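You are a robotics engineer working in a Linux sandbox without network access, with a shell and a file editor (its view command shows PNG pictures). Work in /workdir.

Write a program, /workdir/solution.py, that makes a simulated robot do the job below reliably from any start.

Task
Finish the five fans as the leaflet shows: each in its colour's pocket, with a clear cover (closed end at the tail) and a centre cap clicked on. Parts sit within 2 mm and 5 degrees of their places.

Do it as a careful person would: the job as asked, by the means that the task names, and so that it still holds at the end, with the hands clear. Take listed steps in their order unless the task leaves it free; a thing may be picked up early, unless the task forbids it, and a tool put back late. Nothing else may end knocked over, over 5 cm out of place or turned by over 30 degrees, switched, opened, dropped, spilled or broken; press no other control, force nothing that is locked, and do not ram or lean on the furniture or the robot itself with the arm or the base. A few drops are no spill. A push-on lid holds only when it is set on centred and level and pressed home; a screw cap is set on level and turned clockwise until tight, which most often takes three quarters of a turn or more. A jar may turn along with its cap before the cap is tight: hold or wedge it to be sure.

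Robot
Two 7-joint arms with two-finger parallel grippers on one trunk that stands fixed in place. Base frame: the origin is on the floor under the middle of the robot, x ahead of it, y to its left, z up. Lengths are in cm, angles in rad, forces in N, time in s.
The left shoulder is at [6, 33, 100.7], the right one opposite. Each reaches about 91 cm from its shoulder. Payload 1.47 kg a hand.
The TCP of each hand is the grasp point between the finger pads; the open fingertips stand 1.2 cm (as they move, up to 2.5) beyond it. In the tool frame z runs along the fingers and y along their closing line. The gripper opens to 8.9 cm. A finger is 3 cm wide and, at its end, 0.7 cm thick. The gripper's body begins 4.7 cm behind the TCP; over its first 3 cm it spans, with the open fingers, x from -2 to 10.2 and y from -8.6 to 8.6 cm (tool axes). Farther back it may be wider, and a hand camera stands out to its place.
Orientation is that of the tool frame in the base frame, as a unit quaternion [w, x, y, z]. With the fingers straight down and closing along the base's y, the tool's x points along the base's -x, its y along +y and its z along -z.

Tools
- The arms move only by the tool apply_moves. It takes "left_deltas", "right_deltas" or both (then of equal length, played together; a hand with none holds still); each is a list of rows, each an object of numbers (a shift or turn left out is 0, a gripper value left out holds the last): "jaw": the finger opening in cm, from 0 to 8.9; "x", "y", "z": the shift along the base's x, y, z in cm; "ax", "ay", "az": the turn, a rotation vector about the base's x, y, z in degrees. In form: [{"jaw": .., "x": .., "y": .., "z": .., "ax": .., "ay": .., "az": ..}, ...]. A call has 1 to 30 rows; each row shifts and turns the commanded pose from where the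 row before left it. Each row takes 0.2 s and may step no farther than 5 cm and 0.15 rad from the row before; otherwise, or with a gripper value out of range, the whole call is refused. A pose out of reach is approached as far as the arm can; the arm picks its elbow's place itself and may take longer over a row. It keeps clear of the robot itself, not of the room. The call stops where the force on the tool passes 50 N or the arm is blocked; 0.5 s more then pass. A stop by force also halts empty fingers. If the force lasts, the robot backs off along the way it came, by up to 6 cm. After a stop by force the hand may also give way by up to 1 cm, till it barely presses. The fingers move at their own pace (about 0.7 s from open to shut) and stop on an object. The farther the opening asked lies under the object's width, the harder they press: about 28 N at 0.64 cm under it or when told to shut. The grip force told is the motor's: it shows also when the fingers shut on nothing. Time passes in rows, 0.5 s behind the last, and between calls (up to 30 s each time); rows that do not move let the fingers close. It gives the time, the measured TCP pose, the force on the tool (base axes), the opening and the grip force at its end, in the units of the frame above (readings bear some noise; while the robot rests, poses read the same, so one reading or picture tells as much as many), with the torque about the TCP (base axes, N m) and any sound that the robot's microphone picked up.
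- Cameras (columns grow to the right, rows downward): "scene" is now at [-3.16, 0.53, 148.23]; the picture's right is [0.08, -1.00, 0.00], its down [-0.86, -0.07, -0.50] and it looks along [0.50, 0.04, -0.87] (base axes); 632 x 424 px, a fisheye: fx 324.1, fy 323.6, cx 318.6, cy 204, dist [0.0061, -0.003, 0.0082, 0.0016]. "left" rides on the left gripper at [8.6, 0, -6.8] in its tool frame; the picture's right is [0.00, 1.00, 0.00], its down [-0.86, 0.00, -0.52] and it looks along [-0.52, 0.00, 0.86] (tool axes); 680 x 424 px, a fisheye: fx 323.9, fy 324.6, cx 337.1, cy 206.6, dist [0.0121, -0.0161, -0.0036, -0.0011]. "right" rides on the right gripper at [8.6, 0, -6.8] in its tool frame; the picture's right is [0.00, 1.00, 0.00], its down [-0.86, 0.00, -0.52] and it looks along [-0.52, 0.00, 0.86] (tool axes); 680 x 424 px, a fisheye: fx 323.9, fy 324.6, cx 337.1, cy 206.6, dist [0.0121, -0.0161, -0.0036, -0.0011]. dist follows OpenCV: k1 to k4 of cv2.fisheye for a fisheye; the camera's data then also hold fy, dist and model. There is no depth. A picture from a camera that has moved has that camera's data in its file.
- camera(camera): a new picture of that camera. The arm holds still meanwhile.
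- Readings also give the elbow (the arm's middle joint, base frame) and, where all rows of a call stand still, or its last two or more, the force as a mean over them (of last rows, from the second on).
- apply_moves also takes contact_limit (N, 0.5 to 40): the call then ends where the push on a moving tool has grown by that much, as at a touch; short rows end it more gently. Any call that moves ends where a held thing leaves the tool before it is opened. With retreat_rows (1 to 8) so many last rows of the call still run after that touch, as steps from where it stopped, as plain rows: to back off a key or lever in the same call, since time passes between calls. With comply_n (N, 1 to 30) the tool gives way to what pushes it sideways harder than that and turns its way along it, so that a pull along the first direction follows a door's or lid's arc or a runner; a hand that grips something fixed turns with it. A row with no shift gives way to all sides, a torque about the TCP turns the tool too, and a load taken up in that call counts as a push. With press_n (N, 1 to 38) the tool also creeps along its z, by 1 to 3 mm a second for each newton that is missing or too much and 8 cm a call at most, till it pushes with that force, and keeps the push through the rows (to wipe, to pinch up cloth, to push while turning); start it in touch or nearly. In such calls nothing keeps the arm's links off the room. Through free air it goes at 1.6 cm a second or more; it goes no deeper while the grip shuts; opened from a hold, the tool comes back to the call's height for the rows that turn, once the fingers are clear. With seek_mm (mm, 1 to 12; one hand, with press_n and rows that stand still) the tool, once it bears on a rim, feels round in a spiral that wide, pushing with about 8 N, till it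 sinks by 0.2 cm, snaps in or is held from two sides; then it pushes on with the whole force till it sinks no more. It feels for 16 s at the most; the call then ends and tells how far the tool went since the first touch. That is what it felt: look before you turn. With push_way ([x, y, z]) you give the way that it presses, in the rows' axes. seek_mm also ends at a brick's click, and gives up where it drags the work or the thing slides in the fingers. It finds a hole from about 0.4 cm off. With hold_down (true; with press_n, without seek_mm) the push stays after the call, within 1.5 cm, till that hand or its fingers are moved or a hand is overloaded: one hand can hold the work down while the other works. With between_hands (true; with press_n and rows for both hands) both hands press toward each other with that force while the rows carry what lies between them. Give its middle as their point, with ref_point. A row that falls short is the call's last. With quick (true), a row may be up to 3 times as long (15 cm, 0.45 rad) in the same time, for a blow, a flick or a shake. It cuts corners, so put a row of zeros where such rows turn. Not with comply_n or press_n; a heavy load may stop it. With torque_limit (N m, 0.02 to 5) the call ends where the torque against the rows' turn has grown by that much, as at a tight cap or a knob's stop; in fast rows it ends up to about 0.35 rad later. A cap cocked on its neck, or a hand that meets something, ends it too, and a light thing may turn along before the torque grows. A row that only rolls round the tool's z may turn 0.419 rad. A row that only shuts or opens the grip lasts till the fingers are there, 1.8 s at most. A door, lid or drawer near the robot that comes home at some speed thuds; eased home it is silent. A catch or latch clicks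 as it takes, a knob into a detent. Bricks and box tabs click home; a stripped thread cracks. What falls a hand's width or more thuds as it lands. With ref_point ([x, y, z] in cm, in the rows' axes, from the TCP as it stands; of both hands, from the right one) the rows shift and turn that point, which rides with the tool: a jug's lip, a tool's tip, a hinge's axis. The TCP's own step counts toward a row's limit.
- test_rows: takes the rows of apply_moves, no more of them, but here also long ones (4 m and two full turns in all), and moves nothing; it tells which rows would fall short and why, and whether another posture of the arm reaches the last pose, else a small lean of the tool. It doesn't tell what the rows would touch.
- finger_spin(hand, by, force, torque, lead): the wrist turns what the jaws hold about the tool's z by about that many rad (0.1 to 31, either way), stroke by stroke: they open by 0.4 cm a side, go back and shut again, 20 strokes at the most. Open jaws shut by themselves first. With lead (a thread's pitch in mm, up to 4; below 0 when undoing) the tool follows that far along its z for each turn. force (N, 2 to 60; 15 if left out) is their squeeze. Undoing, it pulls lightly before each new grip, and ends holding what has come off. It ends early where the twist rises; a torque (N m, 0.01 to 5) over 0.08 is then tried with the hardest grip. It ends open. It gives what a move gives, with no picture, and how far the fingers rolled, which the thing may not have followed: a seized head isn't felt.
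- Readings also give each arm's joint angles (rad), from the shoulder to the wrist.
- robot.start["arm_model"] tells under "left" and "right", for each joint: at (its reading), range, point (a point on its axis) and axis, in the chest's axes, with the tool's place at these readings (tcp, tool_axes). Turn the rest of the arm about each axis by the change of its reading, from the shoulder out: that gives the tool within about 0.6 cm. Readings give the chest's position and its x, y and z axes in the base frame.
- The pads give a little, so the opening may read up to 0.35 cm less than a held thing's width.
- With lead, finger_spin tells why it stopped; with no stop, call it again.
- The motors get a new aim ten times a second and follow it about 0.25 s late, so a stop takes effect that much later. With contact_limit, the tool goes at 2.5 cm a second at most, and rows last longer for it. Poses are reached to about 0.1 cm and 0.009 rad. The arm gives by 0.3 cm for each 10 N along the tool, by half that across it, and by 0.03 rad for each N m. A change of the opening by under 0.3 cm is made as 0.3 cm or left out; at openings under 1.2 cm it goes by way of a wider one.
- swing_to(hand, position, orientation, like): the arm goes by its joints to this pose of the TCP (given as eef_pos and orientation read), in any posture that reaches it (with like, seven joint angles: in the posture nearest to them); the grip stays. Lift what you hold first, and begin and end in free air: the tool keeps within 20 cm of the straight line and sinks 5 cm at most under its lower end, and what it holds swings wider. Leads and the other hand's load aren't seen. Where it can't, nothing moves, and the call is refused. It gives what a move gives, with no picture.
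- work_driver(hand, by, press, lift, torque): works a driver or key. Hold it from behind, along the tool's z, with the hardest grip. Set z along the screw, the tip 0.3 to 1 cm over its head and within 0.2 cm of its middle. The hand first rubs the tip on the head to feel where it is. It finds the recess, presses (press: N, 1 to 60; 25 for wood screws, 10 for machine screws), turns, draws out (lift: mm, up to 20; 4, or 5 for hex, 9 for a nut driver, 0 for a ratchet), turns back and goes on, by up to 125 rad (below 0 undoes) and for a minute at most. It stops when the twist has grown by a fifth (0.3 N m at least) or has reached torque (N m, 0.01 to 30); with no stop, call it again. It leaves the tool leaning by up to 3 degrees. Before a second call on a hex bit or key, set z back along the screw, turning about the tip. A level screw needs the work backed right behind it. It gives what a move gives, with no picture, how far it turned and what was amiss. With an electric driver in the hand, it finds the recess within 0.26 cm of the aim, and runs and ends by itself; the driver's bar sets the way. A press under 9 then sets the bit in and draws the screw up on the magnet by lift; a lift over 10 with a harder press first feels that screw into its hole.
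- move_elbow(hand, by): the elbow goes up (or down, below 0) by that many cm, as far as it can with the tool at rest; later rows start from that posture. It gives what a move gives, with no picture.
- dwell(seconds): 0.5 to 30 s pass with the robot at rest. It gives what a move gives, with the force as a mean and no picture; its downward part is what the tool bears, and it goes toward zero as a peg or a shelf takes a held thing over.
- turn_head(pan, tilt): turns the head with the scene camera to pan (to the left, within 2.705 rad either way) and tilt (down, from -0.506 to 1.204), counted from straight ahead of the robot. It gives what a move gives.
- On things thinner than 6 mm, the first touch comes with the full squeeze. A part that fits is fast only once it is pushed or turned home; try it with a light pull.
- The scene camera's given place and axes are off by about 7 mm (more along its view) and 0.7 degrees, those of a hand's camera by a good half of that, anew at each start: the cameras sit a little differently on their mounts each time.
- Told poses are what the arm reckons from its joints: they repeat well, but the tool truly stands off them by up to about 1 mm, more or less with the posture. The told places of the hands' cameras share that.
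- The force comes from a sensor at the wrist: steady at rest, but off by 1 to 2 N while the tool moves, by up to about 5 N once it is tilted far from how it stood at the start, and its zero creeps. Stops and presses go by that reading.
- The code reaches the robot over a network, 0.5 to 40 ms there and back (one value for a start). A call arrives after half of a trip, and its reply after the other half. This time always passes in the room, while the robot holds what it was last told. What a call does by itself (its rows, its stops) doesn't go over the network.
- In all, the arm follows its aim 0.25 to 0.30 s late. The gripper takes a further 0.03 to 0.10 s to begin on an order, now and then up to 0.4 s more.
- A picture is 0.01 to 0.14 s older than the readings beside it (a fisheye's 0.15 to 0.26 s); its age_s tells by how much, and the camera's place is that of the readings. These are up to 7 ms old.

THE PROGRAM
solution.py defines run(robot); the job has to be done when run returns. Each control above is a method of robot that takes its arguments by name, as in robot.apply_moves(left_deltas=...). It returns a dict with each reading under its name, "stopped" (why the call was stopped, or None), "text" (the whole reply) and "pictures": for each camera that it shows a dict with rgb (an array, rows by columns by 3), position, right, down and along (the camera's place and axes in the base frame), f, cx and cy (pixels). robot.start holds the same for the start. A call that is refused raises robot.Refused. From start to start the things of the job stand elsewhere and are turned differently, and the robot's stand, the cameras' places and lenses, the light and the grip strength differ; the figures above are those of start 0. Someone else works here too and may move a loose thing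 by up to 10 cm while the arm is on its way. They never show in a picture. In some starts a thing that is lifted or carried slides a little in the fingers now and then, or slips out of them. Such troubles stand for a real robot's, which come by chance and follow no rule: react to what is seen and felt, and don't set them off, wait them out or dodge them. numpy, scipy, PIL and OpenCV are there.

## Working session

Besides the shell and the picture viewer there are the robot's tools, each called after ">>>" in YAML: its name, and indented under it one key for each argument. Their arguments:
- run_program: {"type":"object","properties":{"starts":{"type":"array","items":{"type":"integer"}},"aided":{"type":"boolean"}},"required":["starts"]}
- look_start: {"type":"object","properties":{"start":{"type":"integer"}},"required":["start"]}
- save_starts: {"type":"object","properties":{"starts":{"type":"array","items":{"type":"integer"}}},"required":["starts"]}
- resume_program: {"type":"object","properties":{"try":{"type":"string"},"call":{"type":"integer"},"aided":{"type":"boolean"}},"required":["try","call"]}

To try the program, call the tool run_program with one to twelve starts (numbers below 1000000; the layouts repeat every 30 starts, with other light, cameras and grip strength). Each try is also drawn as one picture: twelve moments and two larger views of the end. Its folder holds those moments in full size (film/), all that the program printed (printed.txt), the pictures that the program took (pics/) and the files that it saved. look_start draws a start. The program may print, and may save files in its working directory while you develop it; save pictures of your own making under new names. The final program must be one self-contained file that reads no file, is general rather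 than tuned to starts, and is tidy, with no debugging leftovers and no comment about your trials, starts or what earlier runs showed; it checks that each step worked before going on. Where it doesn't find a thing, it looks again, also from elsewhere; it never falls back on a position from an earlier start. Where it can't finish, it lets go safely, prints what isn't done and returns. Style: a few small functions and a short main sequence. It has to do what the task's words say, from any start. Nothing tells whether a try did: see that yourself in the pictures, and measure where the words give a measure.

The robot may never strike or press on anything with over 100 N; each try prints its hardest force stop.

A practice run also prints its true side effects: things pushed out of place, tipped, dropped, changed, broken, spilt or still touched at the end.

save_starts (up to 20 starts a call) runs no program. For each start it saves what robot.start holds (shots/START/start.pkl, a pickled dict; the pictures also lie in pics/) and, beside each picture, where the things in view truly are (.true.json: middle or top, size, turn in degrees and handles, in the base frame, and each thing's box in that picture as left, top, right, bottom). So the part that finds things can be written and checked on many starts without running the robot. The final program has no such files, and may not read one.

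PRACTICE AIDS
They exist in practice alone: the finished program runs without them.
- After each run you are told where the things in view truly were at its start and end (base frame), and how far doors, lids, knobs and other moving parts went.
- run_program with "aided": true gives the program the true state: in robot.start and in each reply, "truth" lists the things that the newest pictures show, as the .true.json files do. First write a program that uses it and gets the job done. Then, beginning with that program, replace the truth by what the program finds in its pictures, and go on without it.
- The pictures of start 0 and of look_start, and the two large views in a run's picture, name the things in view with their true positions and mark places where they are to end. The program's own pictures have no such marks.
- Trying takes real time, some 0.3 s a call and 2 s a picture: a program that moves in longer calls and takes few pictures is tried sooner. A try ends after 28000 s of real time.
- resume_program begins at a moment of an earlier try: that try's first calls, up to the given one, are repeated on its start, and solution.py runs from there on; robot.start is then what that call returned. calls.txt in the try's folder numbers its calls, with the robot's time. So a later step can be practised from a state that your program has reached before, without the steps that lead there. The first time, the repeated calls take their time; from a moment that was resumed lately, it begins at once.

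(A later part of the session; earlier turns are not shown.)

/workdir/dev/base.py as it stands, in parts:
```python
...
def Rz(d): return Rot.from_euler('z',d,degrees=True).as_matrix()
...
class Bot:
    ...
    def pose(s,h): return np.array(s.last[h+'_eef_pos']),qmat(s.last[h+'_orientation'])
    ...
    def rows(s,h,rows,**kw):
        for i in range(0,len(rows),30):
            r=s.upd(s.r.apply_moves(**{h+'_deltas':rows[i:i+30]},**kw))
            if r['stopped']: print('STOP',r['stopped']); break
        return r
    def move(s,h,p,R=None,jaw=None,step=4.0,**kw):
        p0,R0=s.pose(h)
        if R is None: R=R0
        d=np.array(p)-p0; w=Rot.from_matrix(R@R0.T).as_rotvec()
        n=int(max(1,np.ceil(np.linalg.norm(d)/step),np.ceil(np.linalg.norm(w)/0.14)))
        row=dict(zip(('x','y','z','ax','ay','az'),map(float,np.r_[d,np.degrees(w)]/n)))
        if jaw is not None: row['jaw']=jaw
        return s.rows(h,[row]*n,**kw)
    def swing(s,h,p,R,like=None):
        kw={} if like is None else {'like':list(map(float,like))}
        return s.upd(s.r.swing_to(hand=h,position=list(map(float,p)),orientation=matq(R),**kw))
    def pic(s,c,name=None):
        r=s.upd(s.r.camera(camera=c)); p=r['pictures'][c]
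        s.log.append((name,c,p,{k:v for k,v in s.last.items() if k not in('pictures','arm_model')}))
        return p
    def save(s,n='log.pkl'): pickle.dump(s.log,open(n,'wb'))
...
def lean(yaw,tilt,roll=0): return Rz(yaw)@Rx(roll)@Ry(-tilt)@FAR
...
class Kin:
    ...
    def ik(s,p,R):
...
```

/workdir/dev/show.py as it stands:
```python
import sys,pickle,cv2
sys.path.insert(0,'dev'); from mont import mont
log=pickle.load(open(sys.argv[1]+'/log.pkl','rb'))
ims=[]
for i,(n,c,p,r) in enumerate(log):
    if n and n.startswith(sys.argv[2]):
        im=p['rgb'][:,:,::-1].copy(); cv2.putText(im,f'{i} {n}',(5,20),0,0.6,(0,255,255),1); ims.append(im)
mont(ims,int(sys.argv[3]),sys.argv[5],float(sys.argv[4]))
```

```bash
cd /workdir; cat >> dev/base.py <<'E'
def tipdrop(jaw,tilt):
    L=np.interp(jaw,[0,2.2,3.2,5.2,7,8.9],[2.48,2.57,2.53,2.3,1.9,1.3]); t=np.radians(tilt)
    return L*np.cos(t)+1.5*abs(np.sin(t))
class Exp(Bot):
    def __init__(s,robot):
        super().__init__(robot); st=robot.start
        s.k={h:Kin(st,h) for h in('left','right')} if 'arm_model' in st else None
    def go(s,h,p,R): 
        return s.swing(h,p,R,like=s.k[h].ik(p,R))
    def exact(s,h,p,R=None,**kw):
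        s.move(h,p,R,**kw); s.rows(h,[{}])
        p0,R0=s.pose(h); s.move(h,p,R); 
    def say(s,h,tag,r=None):
        r=r or s.last
        extra=[l for l in r['text'].split('\n') if not any(l.startswith(k) for k in('left_','right_','chest','head','time','left j','right j'))]
        print(tag,r[h+'_eef_pos'],'F',r[h+'_force'],'T',r[h+'_wrist_torque'],'w',r[h+'_width'],r[h+'_finger_force'],extra)
    def truth(s,name,near):
        T=[t for t in s.last['truth'] if name in t['name']]
        t=min(T,key=lambda t:np.hypot(t['centre'][0]-near[0],t['centre'][1]-near[1])); return t['name'],t['centre'],t['yaw'],t['tilt'],t['foot_top_z']
E
cat dev/base.py > solution.py; cat >> solution.py <<'E'
def run(robot):
    b=Exp(robot); T=10; L='left';Rr='right'
    R=lean(0,T)
    zt=74+1.0+tipdrop(2.7,T)
    b.go(L,[50.9,32.7,88],R); b.rows(L,[{'jaw':5}])
    b.pic(L,'pre')
    b.exact(L,[50.9,32.7,zt]); b.pic(L,'pre'); b.say(L,'at fan')
    b.rows(L,[{'jaw':2.0}]); b.say(L,'grip'); b.pic(L,'held')
    b.move(L,[50.9,32.7,zt+3]); b.say(L,'lift'); b.pic(L,'held'); print(b.truth('fan',[52,32]))
    b.move(L,[50.9,32.7,zt+3.5]); b.exact(L,[57.8,14.5,zt+3.5]); b.pic(L,'held'); print(b.truth('fan',[58,14]))
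    b.move(L,[57.8,14.5,zt+2.1])
    for i in range(14):
        r=b.rows(L,[{'z':-0.1}]); b.say(L,'down')
        if r[L+'_force'][2]>8: break
    b.pic(L,'seated'); print(b.truth('fan',[58,14]))
    b.rows(L,[{'jaw':4.2}]); b.say(L,'open'); b.move(L,[57.8,14.5,88]); b.pic(L,'after'); print(b.truth('fan',[58,14]))
    b.move(L,[45,35,95])
    # cover
    R=lean(93,T); zt=74.4+0.25+tipdrop(3.2,T)
    b.go(Rr,[49.3,-23.1,88],R); b.rows(Rr,[{'jaw':4.6}]); b.pic(Rr,'pre')
    b.exact(Rr,[49.3,-23.1,zt]); b.pic(Rr,'pre'); b.say(Rr,'at cover')
    b.rows(Rr,[{'jaw':2.8}]); b.say(Rr,'grip'); b.pic(Rr,'held')
    b.move(Rr,[49.3,-23.1,zt+7]); b.say(Rr,'lift'); b.pic(Rr,'held'); print(b.truth('cover',[49,-23]))
    b.exact(Rr,[55.9,14.5,zt+7],lean(0,T)); b.pic(Rr,'held'); print(b.truth('cover',[56,14]),b.last['right_joint angles'])
    b.exact(Rr,[55.9,14.5,zt+4.3]); b.pic(Rr,'held'); print(b.truth('cover',[56,14]))
    for i in range(24):
        r=b.rows(Rr,[{'z':-0.1}]); b.say(Rr,'down')
        if r[Rr+'_force'][2]>30: break
    b.pic(Rr,'seated'); print(b.truth('cover',[56,14]))
    b.rows(Rr,[{'jaw':4.6}]); b.say(Rr,'open'); b.move(Rr,[55.9,14.5,88]); b.pic(Rr,'after'); print(b.truth('cover',[56,14]),b.truth('fan',[58,14]))
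    b.save()
E
```

```text
(no output)
```

>>> run_program:
  starts: [0]
  aided: true

```text
start 0: the program ran to its end; ended at 72 s after 83 calls; force stops 0; side effects: none; picture: runs/006_start0/film.png
truly, at the start (base frame, cm): unfinished fan middle [72.3, 42.5, 77.4], turned 78.0 degrees; unfinished fan middle [51.7, 32.7, 77.4], turned -90.0 degrees; unfinished fan middle [74.1, 33.6, 77.4], turned -90.0 degrees; unfinished fan middle [52.1, 43.6, 77.4], turned -81.0 degrees; unfinished fan middle [65.2, 54.7, 77.4], turned -79.0 degrees; handle cover middle [49.3, -23.1, 75.0], turned 3.0 degrees; centre cap middle [34.9, -29.6, 74.4], turned 51.0 degrees; handle cover middle [55.3, -23.1, 75.0], turned -2.0 degrees; centre cap middle [49.0, -41.1, 74.4], turned -68.0 degrees; handle cover middle [61.3, -23.1, 75.0], turned 1.0 degrees; centre cap middle [58.5, -40.3, 74.4], turned -146.0 degrees; handle cover middle [67.3, -23.1, 75.0], turned -4.0 degrees; centre cap middle [68.6, -38.3, 74.4], turned 66.0 degrees; handle cover middle [74.0, -24.2, 75.0], turned 169.0 degrees; centre cap middle [89.1, -30.0, 74.4], turned -25.0 degrees
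truly, at the end (base frame, cm): unfinished fan middle [72.3, 42.5, 77.4], turned 78.0 degrees; unfinished fan middle [58.6, 14.5, 78.4], turned -90.0 degrees; unfinished fan middle [74.1, 33.6, 77.4], turned -90.0 degrees; unfinished fan middle [52.1, 43.6, 77.4], turned -81.0 degrees; unfinished fan middle [65.2, 54.7, 77.4], turned -79.0 degrees; handle cover middle [49.7, 14.7, 77.0], turned -92.0 degrees; centre cap middle [34.9, -29.6, 74.4], turned 51.0 degrees; handle cover middle [55.3, -23.1, 75.0], turned -2.0 degrees; centre cap middle [49.0, -41.1, 74.4], turned -68.0 degrees; handle cover middle [61.3, -23.1, 75.0], turned 1.0 degrees; handle cover middle [67.3, -23.1, 75.0], turned -4.0 degrees; handle cover middle [74.0, -24.2, 75.0], turned 169.0 degrees; fan finishing leaflet middle [86.2, 6.6, 87.3], turned -90.0 degrees; flat parts tray middle [61.3, -25.2, 74.4], turned -90.0 degrees; guard badge middle [56.3, 71.0, 74.5], turned -90.0 degrees; six-bladed rotor middle [66.8, 67.0, 74.7], turned -90.0 degrees
 18.5 []
('handle cover', [49.2, -28.2, 82.0], -1.0, 0, [81.4, 82.6])
('handle cover', [50.8, 14.8, 82.0], -94.0, 0, [81.4, 82.6]) [0.759, 0.798, 0.052, 1.271, -0.194, 0.962, 0.897]
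('handle cover', [50.8, 14.8, 79.3], -94.0, 0, [78.7, 79.9])
down [55.91, 14.5, 81.56] F [0.7, 0.5, -0.1] T [-0.09, 0.09, -0.01] w 3.28 18.6 []
down [55.91, 14.49, 81.47] F [0.5, 0.5, -0.1] T [-0.08, 0.07, 0.0] w 3.28 18.6 []
down [55.91, 14.48, 81.34] F [0.5, 0.5, 0.0] T [-0.08, 0.08, -0.01] w 3.28 19.1 []
down [55.92, 14.49, 81.3] F [0.6, 0.6, 0.7] T [-0.05, 0.04, -0.01] w 3.28 18.5 []
down [55.92, 14.49, 81.3] F [0.0, -0.1, 2.1] T [-0.06, 0.06, 0.0] w 3.28 18.4 []
down [55.92, 14.5, 81.29] F [0.1, -0.2, 3.5] T [-0.13, 0.15, 0.0] w 3.28 18.5 []
down [55.96, 14.51, 81.23] F [0.2, 0.1, 4.0] T [-0.16, 0.14, -0.01] w 3.28 18.4 []
down [56.0, 14.48, 80.96] F [0.5, 0.4, -0.2] T [-0.07, 0.06, -0.01] w 3.28 18.3 []
down [55.89, 14.47, 80.81] F [1.2, 0.9, -0.7] T [-0.05, 0.04, 0.05] w 3.28 18.4 []
down [55.88, 14.48, 80.7] F [0.5, 0.5, 0.1] T [-0.08, 0.06, 0.03] w 3.28 18.4 []
down [55.88, 14.49, 80.55] F [0.4, 0.4, 0.7] T [-0.09, 0.07, 0.04] w 3.28 18.3 []
down [55.89, 14.49, 80.51] F [0.5, 0.1, 1.5] T [-0.07, 0.08, 0.03] w 3.28 17.9 []
down [55.89, 14.49, 80.51] F [0.3, -0.2, 2.4] T [-0.06, 0.08, 0.04] w 3.28 18.7 []
down [55.89, 14.49, 80.51] F [-0.2, -0.9, 3.9] T [-0.05, 0.1, 0.04] w 3.28 17.9 []
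down [55.9, 14.49, 80.51] F [-0.9, -1.6, 5.2] T [-0.05, 0.11, 0.07] w 3.28 18.2 []
down [55.9, 14.5, 80.51] F [-1.4, -2.2, 6.4] T [-0.06, 0.15, 0.11] w 3.28 17.8 []
down [55.92, 14.53, 80.51] F [-1.9, -2.6, 7.9] T [-0.06, 0.18, 0.12] w 3.28 18.8 []
down [55.93, 14.54, 80.5] F [-2.7, -3.6, 9.2] T [-0.08, 0.17, 0.11] w 3.25 18.3 []
down [55.99, 14.52, 80.47] F [-2.9, -4.1, 10.2] T [-0.08, 0.2, 0.1] w 3.25 18.4 []
down [56.0, 14.52, 80.46] F [-2.5, -4.1, 11.4] T [-0.11, 0.17, 0.1] w 3.25 18.5 []
down [56.01, 14.53, 80.45] F [-3.1, -4.5, 12.8] T [-0.17, 0.2, 0.11] w 3.25 18.0 []
down [56.02, 14.53, 80.45] F [-3.7, -5.0, 14.0] T [-0.23, 0.21, 0.12] w 3.25 18.2 []
down [56.03, 14.54, 80.45] F [-4.2, -5.6, 15.3] T [-0.27, 0.24, 0.13] w 3.25 18.4 []
down [56.03, 14.55, 80.45] F [-4.1, -4.3, 16.1] T [-0.33, 0.24, 0.13] w 3.25 18.1 []
('handle cover', [50.9, 14.6, 78.4], -91.0, 4, [77.5, 79.2])
open [56.08, 14.51, 80.45] F [0.5, 0.6, 0.0] T [-0.09, 0.07, -0.01] w 4.56 0.1 []
('handle cover', [49.7, 14.7, 77.0], -92.0, 32, [74.0, 80.1]) ('unfinished fan', [58.6, 14.5, 78.4], -90.0, 0, [75.0, 81.8])
```

```bash
cd /workdir; head -32 runs/006_start0/printed.txt | cut -c1-250; python3 dev/show.py runs/006_start0 "" 4 0.7 v/a.png 2>&1 | tail -1; sed -i 's/if n and n.startswith/if n is not None and n.startswith/' dev/show.py
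```

```text
at fan [50.89, 32.7, 77.76] F [0.1, -0.2, 0.0] T [0.03, 0.02, -0.02] w 5.0 0.0 ['taken']
grip [50.87, 32.68, 77.76] F [-0.3, -0.1, 0.0] T [0.02, -0.01, -0.02] w 2.69 27.6 []
lift [50.91, 32.68, 80.65] F [-0.1, -0.3, -1.4] T [0.05, 0.05, -0.01] w 2.69 27.8 []
('unfinished fan', [51.7, 32.7, 80.3], -90.0, 0, [76.9, 83.8])
('unfinished fan', [58.7, 14.5, 81.0], -90.0, 0, [77.6, 84.4])
down [57.83, 14.52, 79.77] F [-0.1, -0.2, -1.4] T [0.05, 0.05, -0.01] w 2.69 27.1 []
down [57.8, 14.53, 79.61] F [-0.1, -0.2, -1.3] T [0.04, 0.05, -0.01] w 2.69 28.2 []
down [57.8, 14.54, 79.58] F [-0.1, -0.2, -1.4] T [0.04, 0.05, -0.01] w 2.69 27.3 []
down [57.8, 14.54, 79.41] F [-0.1, -0.2, -1.3] T [0.03, 0.04, -0.01] w 2.69 27.9 []
down [57.8, 14.54, 79.41] F [0.0, -0.2, -1.2] T [0.03, 0.06, -0.01] w 2.69 27.1 []
down [57.8, 14.52, 79.29] F [-0.1, -0.5, -1.4] T [0.03, 0.05, -0.01] w 2.69 27.8 []
down [57.82, 14.53, 79.11] F [0.1, -0.4, -1.3] T [0.02, 0.08, 0.0] w 2.69 27.9 []
down [57.83, 14.53, 79.09] F [0.1, -0.3, -1.3] T [0.03, 0.07, -0.01] w 2.69 27.3 []
down [57.84, 14.52, 78.92] F [0.0, -0.3, -1.4] T [0.04, 0.04, -0.01] w 2.69 27.7 []
down [57.85, 14.52, 78.89] F [0.0, -0.3, -1.5] T [0.05, 0.05, -0.01] w 2.69 27.3 []
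down [57.81, 14.52, 78.75] F [-0.1, -0.2, -0.9] T [0.05, 0.03, -0.01] w 2.69 27.4 []
down [57.83, 14.52, 78.75] F [0.2, -0.3, -0.6] T [0.06, -0.02, -0.02] w 2.69 27.5 []
down [57.84, 14.51, 78.75] F [-1.9, 0.7, 4.9] T [0.02, 0.22, -0.04] w 2.69 27.7 []
down [57.8, 14.51, 78.74] F [-2.2, 0.7, 7.5] T [0.2, 0.18, -0.02] w 2.69 28.1 []
('unfinished fan', [58.6, 14.5, 78.4], -90.0, 0, [75.0, 81.8])
open [57.76, 14.52, 78.73] F [0.1, -0.1, -0.1] T [0.03, 0.04, -0.02] w 4.23 0.0 []
('unfinished fan', [58.6, 14.5, 78.4], -90.0, 0, [75.0, 81.8])
at cover [49.34, -23.04, 77.42] F [0.2, -0.1, -0.2] T [0.01, 0.03, 0.01] w 4.64 0.0 ['taken']
grip [49.33, -23.04, 77.42] F [0.3, 0.0, -0.3] T [-0.01, 0.02, 0.02] w 3.28 19.1 []
lift [49.28, -23.15, 84.39] F [0.1, 0.1, -0.5] T [-0.03, 0.03, 0.0] w 3.28 18.5 []
('handle cover', [49.2, -28.2, 82.0], -1.0, 0, [81.4, 82.6])
('handle cover', [50.8, 14.8, 82.0], -94.0, 0, [81.4, 82.6]) [0.759, 0.798, 0.052, 1.271, -0.194, 0.962, 0.897]
('handle cover', [50.8, 14.8, 79.3], -94.0, 0, [78.7, 79.9])
down [55.91, 14.5, 81.56] F [0.7, 0.5, -0.1] T [-0.09, 0.09, -0.01] w 3.28 18.6 []
down [55.91, 14.49, 81.47] F [0.5, 0.5, -0.1] T [-0.08, 0.07, 0.0] w 3.28 18.6 []
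down [55.91, 14.48, 81.34] F [0.5, 0.5, 0.0] T [-0.08, 0.08, -0.01] w 3.28 19.1 []
down [55.92, 14.49, 81.3] F [0.6, 0.6, 0.7] T [-0.05, 0.04, -0.01] w 3.28 18.5 []
```

View /workdir/v/a.png

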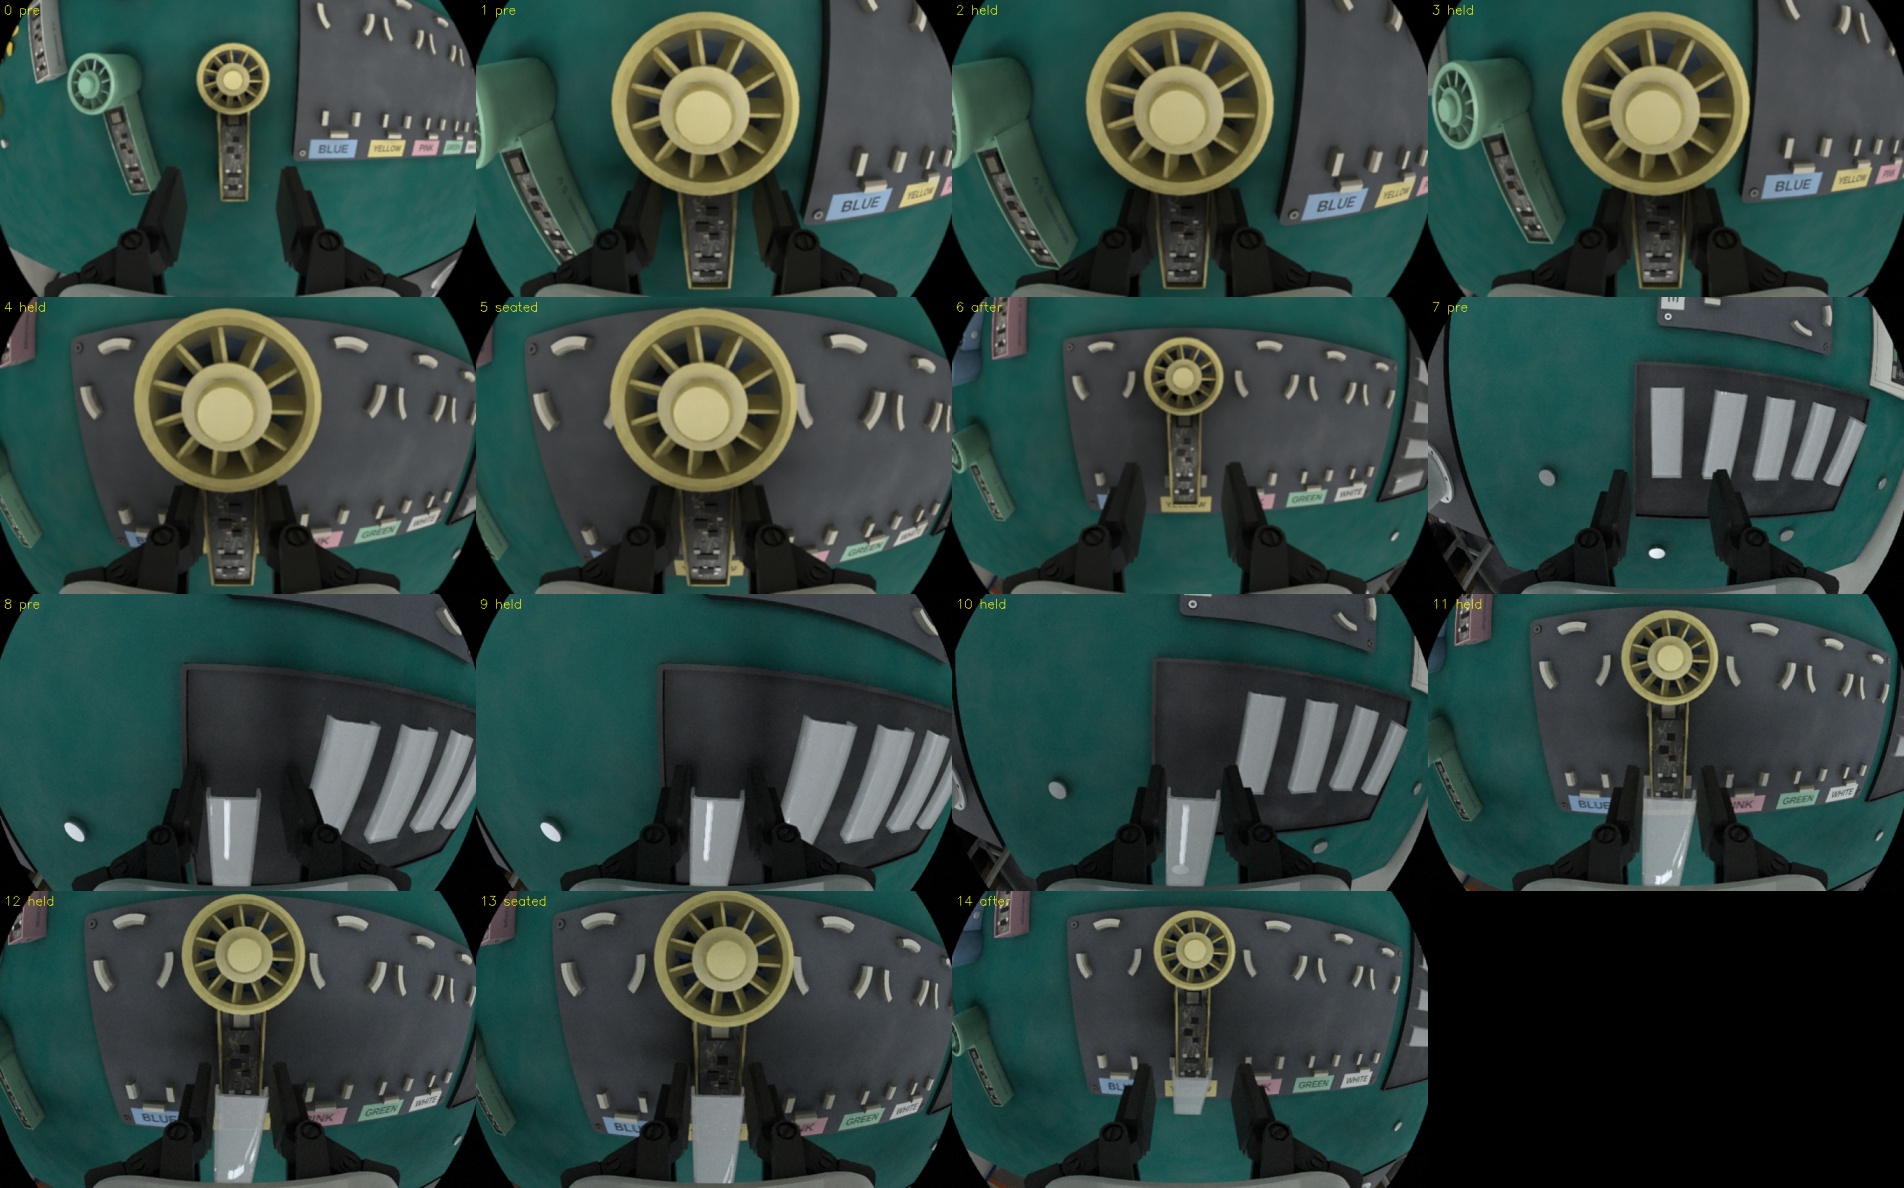

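```bash
cd /workdir; cat dev/base.py > solution.py; cat >> solution.py <<'E'
def run(robot):
    b=Exp(robot); T=10; L='left';Rr='right'
    def approach(h,name,near,f,jaw,zt):
        for k in range(3):
            t=b.truth(name,near); p,R=f(t)
            if k==0: b.go(h,[*p,88],R); b.rows(h,[{'jaw':jaw}])
            else: b.move(h,[*b.pose(h)[0][:2],84]); b.move(h,[*p,84],R)
            b.move(h,[*p,zt+2]); b.pic(h,None); t2=b.truth(name,near)
            if np.allclose(t2[1],t[1],atol=.15):
                b.exact(h,[*p,zt]); return np.array(p)
            print('moved',t,t2)
    def fan(t):
        a=t[2]+90; return np.array(t[1][:2])-0.8*Rz(a)[:2,0],lean(a,T)
    for near,y in(([52,32],14.5),([52,43],-0.5),([74,33],7.0)):
        zt=74+1.0+tipdrop(2.7,T)
        p=approach(L,'fan',near,fan,5,zt)
        b.rows(L,[{'jaw':2.0}]); b.move(L,[*p,zt+9]); b.exact(L,[57.75,y,zt+9],lean(0,T)); b.exact(L,[57.75,y,zt+2.2]); 
        b.rows(L,[{'z':-0.1}]*20,contact_limit=6); b.say(L,'seat')
        b.rows(L,[{'jaw':4.2}]); b.move(L,[57.8,y,88]); b.pic(L,'after'); print(b.truth('fan',[58,y]))
    b.move(L,[45,35,95])
    zt=74.4+0.25+tipdrop(3.2,T)
    p=approach(Rr,'cover',[49,-23],lambda t:(t[1][:2],lean(t[2]+90,T)),4.6,zt)
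    b.rows(Rr,[{'jaw':2.8}]); b.say(Rr,'grip'); b.pic(Rr,'held')
    b.move(Rr,[*p,zt+7]); b.say(Rr,'lift'); b.pic(Rr,'held'); print(b.truth('cover',p))
    b.exact(Rr,[55.9,14.5,zt+7],lean(0,T)); b.pic(Rr,'held'); t=b.truth('cover',[56,14]); print(t)
    q=np.array([55.9,14.5])+([55.9,14.5]-np.array(t[1][:2])); R=lean(-90-t[2],T)
    b.exact(Rr,[*q,zt+4.3],R); b.pic(Rr,'held'); print(b.truth('cover',[56,14]))
    for i in range(30):
        r=b.rows(Rr,[{'z':-0.1}]); b.say(Rr,'down')
        if r[Rr+'_force'][2]>30: break
    b.pic(Rr,'seated'); print(b.truth('cover',[56,14]))
    b.rows(Rr,[{'jaw':4.6}]); b.say(Rr,'open'); b.move(Rr,[55.9,14.5,88]); b.pic(Rr,'after'); print(b.truth('cover',[56,14]),b.truth('fan',[58,14]))
    zt=74+0.25+tipdrop(2.4,T)
    b.move(Rr,[50,-20,90]); b.pic(Rr,None)
    p=approach(Rr,'cap',[49,-41],lambda t:(np.array(t[1][:2])-[.35,0],lean(0,T)),4.2,zt)
    b.rows(Rr,[{'jaw':2.0}]); b.say(Rr,'grip'); b.pic(Rr,'held')
    b.move(Rr,[*p,zt+11]); b.pic(Rr,'held'); print(b.truth('cap',p))
    b.exact(Rr,[62.95,14.5,zt+11]); b.pic(Rr,'held'); t=b.truth('cap',[63,14]); print(t)
    q=np.array([62.95,14.5])+([63.3,14.5]-np.array(t[1][:2]))
    b.exact(Rr,[*q,zt+8.1]); b.pic(Rr,'held'); print(b.truth('cap',[63,14]))
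    for i in range(30):
        r=b.rows(Rr,[{'z':-0.1}]); b.say(Rr,'down')
        if r[Rr+'_force'][2]>30: break
    b.pic(Rr,'seated'); print(b.truth('cap',[63,14]))
    b.rows(Rr,[{'jaw':4.0}]); b.say(Rr,'open'); b.move(Rr,[59,14.5,90]); b.pic(Rr,'after'); print(b.truth('cap',[63,14]),b.truth('fan',[58,14]))
    b.save()
E
```

```text
(no output)
```

>>> run_program:
  starts: [0]
  aided: true

```text
start 0: the program ran to its end; ended at 167 s after 170 calls; force stops 0; side effects: none; picture: runs/007_start0/film.png
truly, at the start (base frame, cm): unfinished fan middle [72.3, 42.5, 77.4], turned 78.0 degrees; unfinished fan middle [51.7, 32.7, 77.4], turned -90.0 degrees; unfinished fan middle [74.1, 33.6, 77.4], turned -90.0 degrees; unfinished fan middle [52.1, 43.6, 77.4], turned -81.0 degrees; unfinished fan middle [65.2, 54.7, 77.4], turned -79.0 degrees; handle cover middle [49.3, -23.1, 75.0], turned 3.0 degrees; centre cap middle [34.9, -29.6, 74.4], turned 51.0 degrees; handle cover middle [55.3, -23.1, 75.0], turned -2.0 degrees; centre cap middle [49.0, -41.1, 74.4], turned -68.0 degrees; handle cover middle [61.3, -23.1, 75.0], turned 1.0 degrees; centre cap middle [58.5, -40.3, 74.4], turned -146.0 degrees; handle cover middle [67.3, -23.1, 75.0], turned -4.0 degrees; centre cap middle [68.6, -38.3, 74.4], turned 66.0 degrees; handle cover middle [74.0, -24.2, 75.0], turned 169.0 degrees; centre cap middle [89.1, -30.0, 74.4], turned -25.0 degrees
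truly, at the end (base frame, cm): unfinished fan middle [72.3, 42.5, 77.4], turned 78.0 degrees; unfinished fan middle [58.6, 14.5, 78.4], turned -90.0 degrees; unfinished fan middle [58.6, 7.0, 78.4], turned -90.0 degrees; unfinished fan middle [58.6, -0.5, 78.4], turned -90.0 degrees; unfinished fan middle [65.2, 54.7, 77.4], turned -79.0 degrees; handle cover middle [48.7, -16.9, 75.5], turned -23.0 degrees; centre cap middle [34.9, -29.6, 74.4], turned 51.0 degrees; handle cover middle [55.3, -23.1, 75.0], turned -2.0 degrees; centre cap middle [63.3, 14.5, 81.7], turned -68.0 degrees; handle cover middle [61.3, -23.1, 75.0], turned 1.0 degrees; centre cap middle [58.5, -40.3, 74.4], turned -146.0 degrees; handle cover middle [67.3, -23.1, 75.0], turned -4.0 degrees; handle cover middle [74.0, -24.2, 75.0], turned 169.0 degrees; fan finishing leaflet middle [86.2, 6.6, 87.3], turned -90.0 degrees; push button middle [49.8, 71.0, 74.4], turned -90.0 degrees; flat parts tray middle [61.3, -25.2, 74.4], turned -90.0 degrees
, 84.57] F [0.5, 0.5, 0.0] T [-0.09, 0.07, -0.01] w 2.4 18.0 []
down [62.9, 14.43, 84.45] F [0.5, 0.4, 0.0] T [-0.08, 0.07, 0.0] w 2.4 17.7 []
down [62.91, 14.44, 84.4] F [0.6, 0.4, -0.1] T [-0.06, 0.09, 0.0] w 2.4 18.3 []
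down [62.92, 14.4, 84.32] F [0.4, 0.6, -0.1] T [-0.1, 0.06, -0.01] w 2.4 18.0 []
down [62.93, 14.41, 84.3] F [0.6, 0.7, 1.1] T [-0.08, 0.06, -0.01] w 2.4 18.5 []
down [62.95, 14.42, 84.29] F [0.2, 0.2, 2.8] T [-0.1, 0.07, -0.01] w 2.4 18.0 []
down [62.95, 14.44, 84.29] F [-0.5, -0.3, 4.2] T [-0.12, 0.08, -0.01] w 2.4 17.8 []
down [62.98, 14.47, 84.31] F [-0.6, -0.3, 5.2] T [-0.12, 0.08, -0.01] w 2.4 18.0 []
down [62.97, 14.47, 84.31] F [0.2, 0.8, 5.2] T [-0.09, 0.05, -0.01] w 2.4 18.4 []
down [62.97, 14.48, 84.3] F [-0.8, -1.0, 6.9] T [-0.13, 0.07, -0.01] w 2.4 18.1 []
down [62.97, 14.47, 84.3] F [-0.9, -0.2, 7.4] T [-0.12, 0.06, -0.01] w 2.4 18.0 []
down [62.97, 14.47, 84.3] F [-1.6, -0.9, 8.9] T [-0.11, 0.08, -0.01] w 2.4 18.2 []
down [62.97, 14.47, 84.29] F [-2.1, -1.2, 10.1] T [-0.15, 0.1, -0.02] w 2.4 18.2 []
down [62.98, 14.49, 84.29] F [-2.3, -1.5, 11.1] T [-0.14, 0.1, -0.02] w 2.4 17.5 []
down [63.02, 14.52, 84.29] F [-2.5, -1.6, 12.1] T [-0.18, 0.12, -0.02] w 2.4 18.0 []
down [63.03, 14.55, 84.29] F [-3.7, -2.5, 13.4] T [-0.2, 0.12, -0.02] w 2.4 18.3 []
down [63.03, 14.55, 84.28] F [-4.2, -3.3, 14.5] T [-0.19, 0.16, -0.03] w 2.4 17.7 []
down [63.04, 14.55, 84.27] F [-5.0, -3.8, 15.7] T [-0.21, 0.16, -0.03] w 2.4 17.7 []
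down [63.02, 14.5, 84.19] F [-5.2, -3.8, 15.7] T [-0.25, 0.14, -0.03] w 2.4 18.2 ['heard: snap']
down [63.02, 14.5, 84.19] F [-5.9, -4.4, 16.9] T [-0.26, 0.17, -0.02] w 2.4 18.2 []
down [63.02, 14.51, 84.18] F [-4.8, -4.3, 16.1] T [-0.21, 0.13, 0.01] w 2.4 18.9 []
down [63.07, 14.52, 83.94] F [-2.0, -1.9, 15.4] T [-0.25, 0.14, 0.03] w 2.4 16.1 []
down [63.07, 14.52, 83.94] F [-2.9, -2.6, 16.2] T [-0.26, 0.13, 0.02] w 2.4 16.2 []
down [63.07, 14.52, 83.94] F [-3.5, -2.9, 17.4] T [-0.29, 0.15, 0.02] w 2.4 15.8 []
down [63.07, 14.52, 83.94] F [-3.8, -3.4, 18.6] T [-0.31, 0.2, 0.02] w 2.4 16.0 []
down [63.07, 14.52, 83.94] F [-4.3, -3.9, 19.8] T [-0.34, 0.23, 0.02] w 2.4 16.1 []
down [63.07, 14.52, 83.93] F [-4.9, -4.3, 20.8] T [-0.35, 0.24, 0.03] w 2.4 16.1 []
('centre cap', [63.4, 14.6, 81.7], -68.0, 0, [81.2, 82.1])
open [63.02, 14.48, 83.91] F [0.5, 0.5, 0.1] T [-0.09, 0.07, 0.0] w 4.0 0.1 []
('centre cap', [63.3, 14.5, 81.7], -68.0, 0, [81.2, 82.1]) ('unfinished fan', [58.6, 14.5, 78.4], -90.0, 0, [75.0, 81.8])
```

```bash
cd /workdir; R=$(ls -d runs/*/ | tail -1); cat $R/printed.txt | cut -c1-200; python3 dev/show.py $R "" 4 0.7 v/a.png
```

```text
STOP stopped in row 17 (left hand): the force on the tool changed by as much as was asked; the commanded pose now lies on the row's line, as far along as the tool got
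seat [57.83, 14.47, 78.77] F [0.4, -0.2, 0.1] T [0.0, -0.04, -0.01] w 2.69 27.3 ["stopped in row 17 (left hand): the force on the tool changed by as much as was asked; the commanded pose now lies on t
('unfinished fan', [58.6, 14.5, 78.4], -90.0, 0, [75.0, 81.8])
STOP stopped in row 16 (left hand): the force on the tool changed by as much as was asked; the commanded pose now lies on the row's line, as far along as the tool got
seat [57.78, -0.56, 78.73] F [-0.7, 0.1, 1.2] T [0.11, 0.15, -0.02] w 2.69 27.2 ["stopped in row 16 (left hand): the force on the tool changed by as much as was asked; the commanded pose now lies on t
('unfinished fan', [58.6, -0.5, 78.4], -90.0, 0, [75.0, 81.8])
STOP stopped in row 18 (left hand): the force on the tool changed by as much as was asked; the commanded pose now lies on the row's line, as far along as the tool got
seat [57.81, 6.98, 78.69] F [0.4, -0.4, -0.2] T [0.06, 0.13, 0.0] w 2.69 27.5 ["stopped in row 18 (left hand): the force on the tool changed by as much as was asked; the commanded pose now lies on the
('unfinished fan', [58.6, 7.0, 78.4], -90.0, 0, [75.0, 81.8])
moved ('handle cover', [49.3, -23.1, 75.0], 3.0, 0, [74.4, 75.6]) ('handle cover', [50.2, -28.9, 75.0], 2.0, 0, [74.4, 75.6])
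grip [50.23, -28.98, 77.41] F [0.2, 0.2, -0.1] T [-0.03, 0.02, 0.01] w 3.25 16.8 []
lift [50.22, -28.88, 84.44] F [0.1, -0.2, -0.2] T [0.02, 0.02, 0.01] w 3.25 16.9 []
('handle cover', [50.2, -28.8, 82.0], 2.0, 0, [81.4, 82.6])
STOP stopped in row 5 (right hand): the held thing left the tool; the commanded pose is now the measured one
('handle cover', [48.7, -16.9, 75.5], -23.0, 1, [74.8, 76.2])
('handle cover', [48.7, -16.9, 75.5], -23.0, 1, [74.8, 76.2])
down [57.25, 20.57, 83.68] F [0.5, 0.3, 0.0] T [-0.06, 0.07, 0.0] w 2.84 0.0 []
down [57.26, 20.59, 83.63] F [0.4, 0.4, 0.1] T [-0.08, 0.07, 0.0] w 2.84 0.0 []
down [57.26, 20.58, 83.61] F [0.5, 0.3, 0.1] T [-0.06, 0.08, 0.0] w 2.84 0.1 []
down [57.28, 20.6, 83.46] F [0.5, 0.5, 0.1] T [-0.08, 0.08, -0.01] w 2.84 0.1 []
down [57.26, 20.59, 83.36] F [0.5, 0.5, 0.3] T [-0.07, 0.07, -0.01] w 2.84 0.0 []
down [57.27, 20.6, 83.27] F [0.6, 0.5, 0.3] T [-0.08, 0.09, -0.01] w 2.84 0.1 []
down [57.28, 20.58, 83.18] F [0.6, 0.5, 0.1] T [-0.09, 0.09, -0.01] w 2.84 0.1 []
down [57.29, 20.61, 83.07] F [0.6, 0.6, 0.2] T [-0.1, 0.09, -0.01] w 2.84 0.1 []
down [57.28, 20.6, 83.0] F [0.5, 0.6, 0.1] T [-0.1, 0.07, -0.01] w 2.84 0.1 []
down [57.18, 20.59, 82.88] F [0.5, 0.6, 0.1] T [-0.09, 0.08, 0.0] w 2.84 0.0 []
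down [57.22, 20.57, 82.76] F [0.6, 0.6, -0.1] T [-0.09, 0.09, -0.01] w 2.84 0.0 []
down [57.28, 20.59, 82.59] F [0.6, 0.5, 0.1] T [-0.1, 0.09, -0.02] w 2.84 0.0 []
down [57.24, 20.63, 82.54] F [0.5, 0.5, 0.2] T [-0.08, 0.08, -0.01] w 2.84 0.1 []
down [57.25, 20.62, 82.43] F [0.6, 0.7, 0.0] T [-0.11, 0.09, -0.02] w 2.84 0.0 []
down [57.25, 20.63, 82.3] F [0.5, 0.6, 0.0] T [-0.1, 0.08, -0.01] w 2.84 0.0 []
down [57.24, 20.62, 82.21] F [0.4, 0.6, 0.0] T [-0.09, 0.05, -0.01] w 2.84 0.1 []
down [57.26, 20.64, 82.13] F [0.5, 0.6, 0.1] T [-0.1, 0.07, -0.01] w 2.84 0.1 []
down [57.27, 20.64, 82.01] F [0.4, 0.8, 0.0] T [-0.13, 0.05, -0.02] w 2.84 0.1 []
down [57.27, 20.64, 81.93] F [0.5, 0.5, 0.1] T [-0.09, 0.07, 0.0] w 2.84 0.1 []
down [57.27, 20.65, 81.79] F [0.5, 0.6, 0.0] T [-0.1, 0.06, -0.02] w 2.84 0.1 []
down [57.28, 20.66, 81.74] F [0.7, 0.5, 0.0] T [-0.09, 0.09, -0.02] w 2.84 0.0 []
down [57.25, 20.64, 81.6] F [0.6, 0.6, 0.1] T [-0.1, 0.09, -0.01] w 2.84 0.1 []
down [57.26, 20.63, 81.51] F [0.7, 0.6, -0.1] T [-0.1, 0.1, -0.01] w 2.84 0.1 []
down [57.26, 20.64, 81.52] F [0.6, 0.6, 0.1] T [-0.1, 0.08, -0.01] w 2.84 0.1 []
down [57.25, 20.63, 81.4] F [0.5, 0.6, 0.1] T [-0.1, 0.08, -0.01] w 2.84 0.0 []
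down [57.26, 20.64, 81.27] F [0.4, 0.6, 0.2] T [-0.09, 0.06, -0.01] w 2.84 0.1 []
down [57.27, 20.62, 81.16] F [0.6, 0.7, 0.2] T [-0.11, 0.08, -0.02] w 2.84 0.1 []
down [57.26, 20.62, 81.02] F [0.3, 0.5, 0.2] T [-0.08, 0.05, -0.01] w 2.84 0.0 []
down [57.28, 20.63, 80.93] F [0.6, 0.7, 0.2] T [-0.11, 0.1, -0.02] w 2.84 0.0 []
down [57.27, 20.64, 80.85] F [0.6, 0.7, 0.1] T [-0.11, 0.1, -0.02] w 2.84 0.1 []
('handle cover', [48.7, -16.9, 75.5], -23.0, 1, [74.8, 76.2])
open [57.27, 20.64, 80.84] F [0.5, 0.7, -0.1] T [-0.11, 0.08, -0.03] w 4.64 0.0 []
('handle cover', [48.7, -16.9, 75.5], -23.0, 1, [74.8, 76.2]) ('unfinished fan', [58.6, 14.5, 78.4], -90.0, 0, [75.0, 81.8])
grip [48.61, -41.09, 76.99] F [0.5, 0.6, 0.0] T [-0.1, 0.07, -0.01] w 2.4 18.4 []
('centre cap', [49.1, -41.1, 85.5], -68.0, 0, [85.0, 85.9])
('centre cap', [63.3, 14.5, 85.5], -68.0, 0, [85.0, 86.0])
('centre cap', [63.3, 14.4, 82.5], -68.0, 0, [82.1, 83.0])
down [62.94, 14.42, 84.93] F [0.6, 0.7, 0.0] T [-0.12, 0.08, -0.01] w 2.4 18.2 []
down [62.94, 14.42, 84.8] F [0.5, 0.6, -0.1] T [-0.11, 0.07, -0.01] w 2.4 18.2 []
down [62.93, 14.42, 84.69] F [0.4, 0.5, -0.2] T [-0.08, 0.05, -0.01] w 2.4 17.6 []
down [62.92, 14.42, 84.57] F [0.5, 0.5, 0.0] T [-0.09, 0.07, -0.01] w 2.4 18.0 []
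down [62.9, 14.43, 84.45] F [0.5, 0.4, 0.0] T [-0.08, 0.07, 0.0] w 2.4 17.7 []
down [62.91, 14.44, 84.4] F [0.6, 0.4, -0.1] T [-0.06, 0.09, 0.0] w 2.4 18.3 []
down [62.92, 14.4, 84.32] F [0.4, 0.6, -0.1] T [-0.1, 0.06, -0.01] w 2.4 18.0 []
down [62.93, 14.41, 84.3] F [0.6, 0.7, 1.1] T [-0.08, 0.06, -0.01] w 2.4 18.5 []
down [62.95, 14.42, 84.29] F [0.2, 0.2, 2.8] T [-0.1, 0.07, -0.01] w 2.4 18.0 []
down [62.95, 14.44, 84.29] F [-0.5, -0.3, 4.2] T [-0.12, 0.08, -0.01] w 2.4 17.8 []
down [62.98, 14.47, 84.31] F [-0.6, -0.3, 5.2] T [-0.12, 0.08, -0.01] w 2.4 18.0 []
down [62.97, 14.47, 84.31] F [0.2, 0.8, 5.2] T [-0.09, 0.05, -0.01] w 2.4 18.4 []
down [62.97, 14.48, 84.3] F [-0.8, -1.0, 6.9] T [-0.13, 0.07, -0.01] w 2.4 18.1 []
down [62.97, 14.47, 84.3] F [-0.9, -0.2, 7.4] T [-0.12, 0.06, -0.01] w 2.4 18.0 []
down [62.97, 14.47, 84.3] F [-1.6, -0.9, 8.9] T [-0.11, 0.08, -0.01] w 2.4 18.2 []
down [62.97, 14.47, 84.29] F [-2.1, -1.2, 10.1] T [-0.15, 0.1, -0.02] w 2.4 18.2 []
down [62.98, 14.49, 84.29] F [-2.3, -1.5, 11.1] T [-0.14, 0.1, -0.02] w 2.4 17.5 []
down [63.02, 14.52, 84.29] F [-2.5, -1.6, 12.1] T [-0.18, 0.12, -0.02] w 2.4 18.0 []
down [63.03, 14.55, 84.29] F [-3.7, -2.5, 13.4] T [-0.2, 0.12, -0.02] w 2.4 18.3 []
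down [63.03, 14.55, 84.28] F [-4.2, -3.3, 14.5] T [-0.19, 0.16, -0.03] w 2.4 17.7 []
down [63.04, 14.55, 84.27] F [-5.0, -3.8, 15.7] T [-0.21, 0.16, -0.03] w 2.4 17.7 []
down [63.02, 14.5, 84.19] F [-5.2, -3.8, 15.7] T [-0.25, 0.14, -0.03] w 2.4 18.2 ['heard: snap']
down [63.02, 14.5, 84.19] F [-5.9, -4.4, 16.9] T [-0.26, 0.17, -0.02] w 2.4 18.2 []
down [63.02, 14.51, 84.18] F [-4.8, -4.3, 16.1] T [-0.21, 0.13, 0.01] w 2.4 18.9 []
down [63.07, 14.52, 83.94] F [-2.0, -1.9, 15.4] T [-0.25, 0.14, 0.03] w 2.4 16.1 []
down [63.07, 14.52, 83.94] F [-2.9, -2.6, 16.2] T [-0.26, 0.13, 0.02] w 2.4 16.2 []
down [63.07, 14.52, 83.94] F [-3.5, -2.9, 17.4] T [-0.29, 0.15, 0.02] w 2.4 15.8 []
down [63.07, 14.52, 83.94] F [-3.8, -3.4, 18.6] T [-0.31, 0.2, 0.02] w 2.4 16.0 []
down [63.07, 14.52, 83.94] F [-4.3, -3.9, 19.8] T [-0.34, 0.23, 0.02] w 2.4 16.1 []
down [63.07, 14.52, 83.93] F [-4.9, -4.3, 20.8] T [-0.35, 0.24, 0.03] w 2.4 16.1 []
('centre cap', [63.4, 14.6, 81.7], -68.0, 0, [81.2, 82.1])
open [63.02, 14.48, 83.91] F [0.5, 0.5, 0.1] T [-0.09, 0.07, 0.0] w 4.0 0.1 []
('centre cap', [63.3, 14.5, 81.7], -68.0, 0, [81.2, 82.1]) ('unfinished fan', [58.6, 14.5, 78.4], -90.0, 0, [75.0, 81.8])
```

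```bash
cd /workdir; sed -n '58,100p' runs/007_start0/calls.txt | tr '\n' ';'; cp shots/0/start.pkl dev/start0.pkl
```

```text
58 71.3 s apply_moves;59 76.5 s swing_to;60 77.6 s apply_moves;61 78.8 s apply_moves;62 78.8 s camera;63 79.8 s apply_moves;64 80.8 s apply_moves;65 81.7 s apply_moves;66 81.8 s camera;67 82.5 s apply_moves;68 83.3 s apply_moves;69 84.0 s apply_moves;70 85.7 s apply_moves;71 85.8 s camera;72 86.7 s apply_moves;73 86.8 s camera;74 88.3 s apply_moves;75 89.0 s apply_moves;76 91.2 s apply_moves;77 91.2 s camera;78 92.4 s apply_moves;79 93.2 s apply_moves;80 94.0 s apply_moves;81 94.0 s camera;82 94.8 s apply_moves;83 95.5 s apply_moves;84 96.3 s apply_moves;85 97.0 s apply_moves;86 97.8 s apply_moves;87 98.6 s apply_moves;88 99.3 s apply_moves;89 100.1 s apply_moves;90 100.8 s apply_moves;91 101.6 s apply_moves;92 102.4 s apply_moves;93 103.1 s apply_moves;94 103.9 s apply_moves;95 104.7 s apply_moves;96 105.4 s apply_moves;97 106.2 s apply_moves;98 106.9 s apply_moves;99 107.7 s apply_moves;100 108.5 s apply_moves;
```

```bash
cd /workdir; cat dev/base.py > solution.py; python3 - <<'E' >> solution.py
import pickle
st=pickle.load(open('/workdir/dev/start0.pkl','rb'))
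print('ST=',repr({'arm_model':st['arm_model'],'chest position':st['chest position']}))
E
cp solution.py dev/head.py; cat >> solution.py <<'E'
def run(robot):
    b=Exp(robot); T=10; L='left';Rr='right'; b.k={h:Kin(ST,h) for h in('left','right')}
    print(robot.start.keys())
    def approach(h,name,near,f,jaw,zt):
        for k in range(3):
            t=b.truth(name,near); p,R=f(t)
            if k==0: b.go(h,[*p,88],R); b.rows(h,[{'jaw':jaw}])
            else: b.move(h,[*b.pose(h)[0][:2],84]); b.move(h,[*p,84],R)
            b.move(h,[*p,zt+2]); b.pic(h,None); t2=b.truth(name,near)
            if np.allclose(t2[1],t[1],atol=.15):
                b.exact(h,[*p,zt]); return np.array(p)
            print('moved',t,t2)
    b.pic('scene')
    zt=74.4+0.25+tipdrop(3.2,T)
    p=approach(Rr,'cover',[55,-23],lambda t:(t[1][:2],lean(t[2]+90,T)),4.4,zt)
    b.rows(Rr,[{'jaw':2.4}]); b.say(Rr,'grip'); b.pic(Rr,'held')
    b.move(Rr,[*p,zt+7]); b.say(Rr,'lift'); b.pic(Rr,'held'); print(b.truth('cover',p))
    b.exact(Rr,[55.9,14.5,zt+7],lean(0,T)); b.pic(Rr,'held'); t=b.truth('cover',[56,14]); print(t)
    q=np.array([55.9,14.5])+([55.9,14.5]-np.array(t[1][:2])); R=lean(-90-t[2],T)
    for d in [(0,0),(.1,0),(.2,0),(.3,0),(-.1,0),(-.2,0),(-.35,0),(0,.1),(0,.2),(0,.3),(0,-.1),(0,-.2),(0,-.3)]:
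        b.exact(Rr,[*(q+d),zt+4.3],R); p0=b.pose(Rr)[0]
        b.rows(Rr,[{'z':-0.1}]*20,contact_limit=4); b.pic(Rr,None); print(d,(p0[:2]-q).round(2),b.pose(Rr)[0],b.last['right_force'],b.truth('cover',[56,14])[1:], [l for l in b.last['text'].split('\n') if 'heard' in l])
        b.move(Rr,[*b.pose(Rr)[0][:2],zt+4.3])
    b.exact(Rr,[*q,zt+4.3],R); b.pic(Rr,'held'); print(b.truth('cover',[56,14]))
    for i in range(30):
        r=b.rows(Rr,[{'z':-0.1}]); b.say(Rr,'down')
        if r[Rr+'_force'][2]>30: break
    b.pic(Rr,'seated'); print(b.truth('cover',[56,14]))
    b.rows(Rr,[{'jaw':4.6}]); b.say(Rr,'open'); b.move(Rr,[55.9,14.5,88]); b.pic(Rr,'after'); print(b.truth('cover',[56,14]),b.truth('fan',[58,14]))
    b.save()
E
```

```text
(no output)
```

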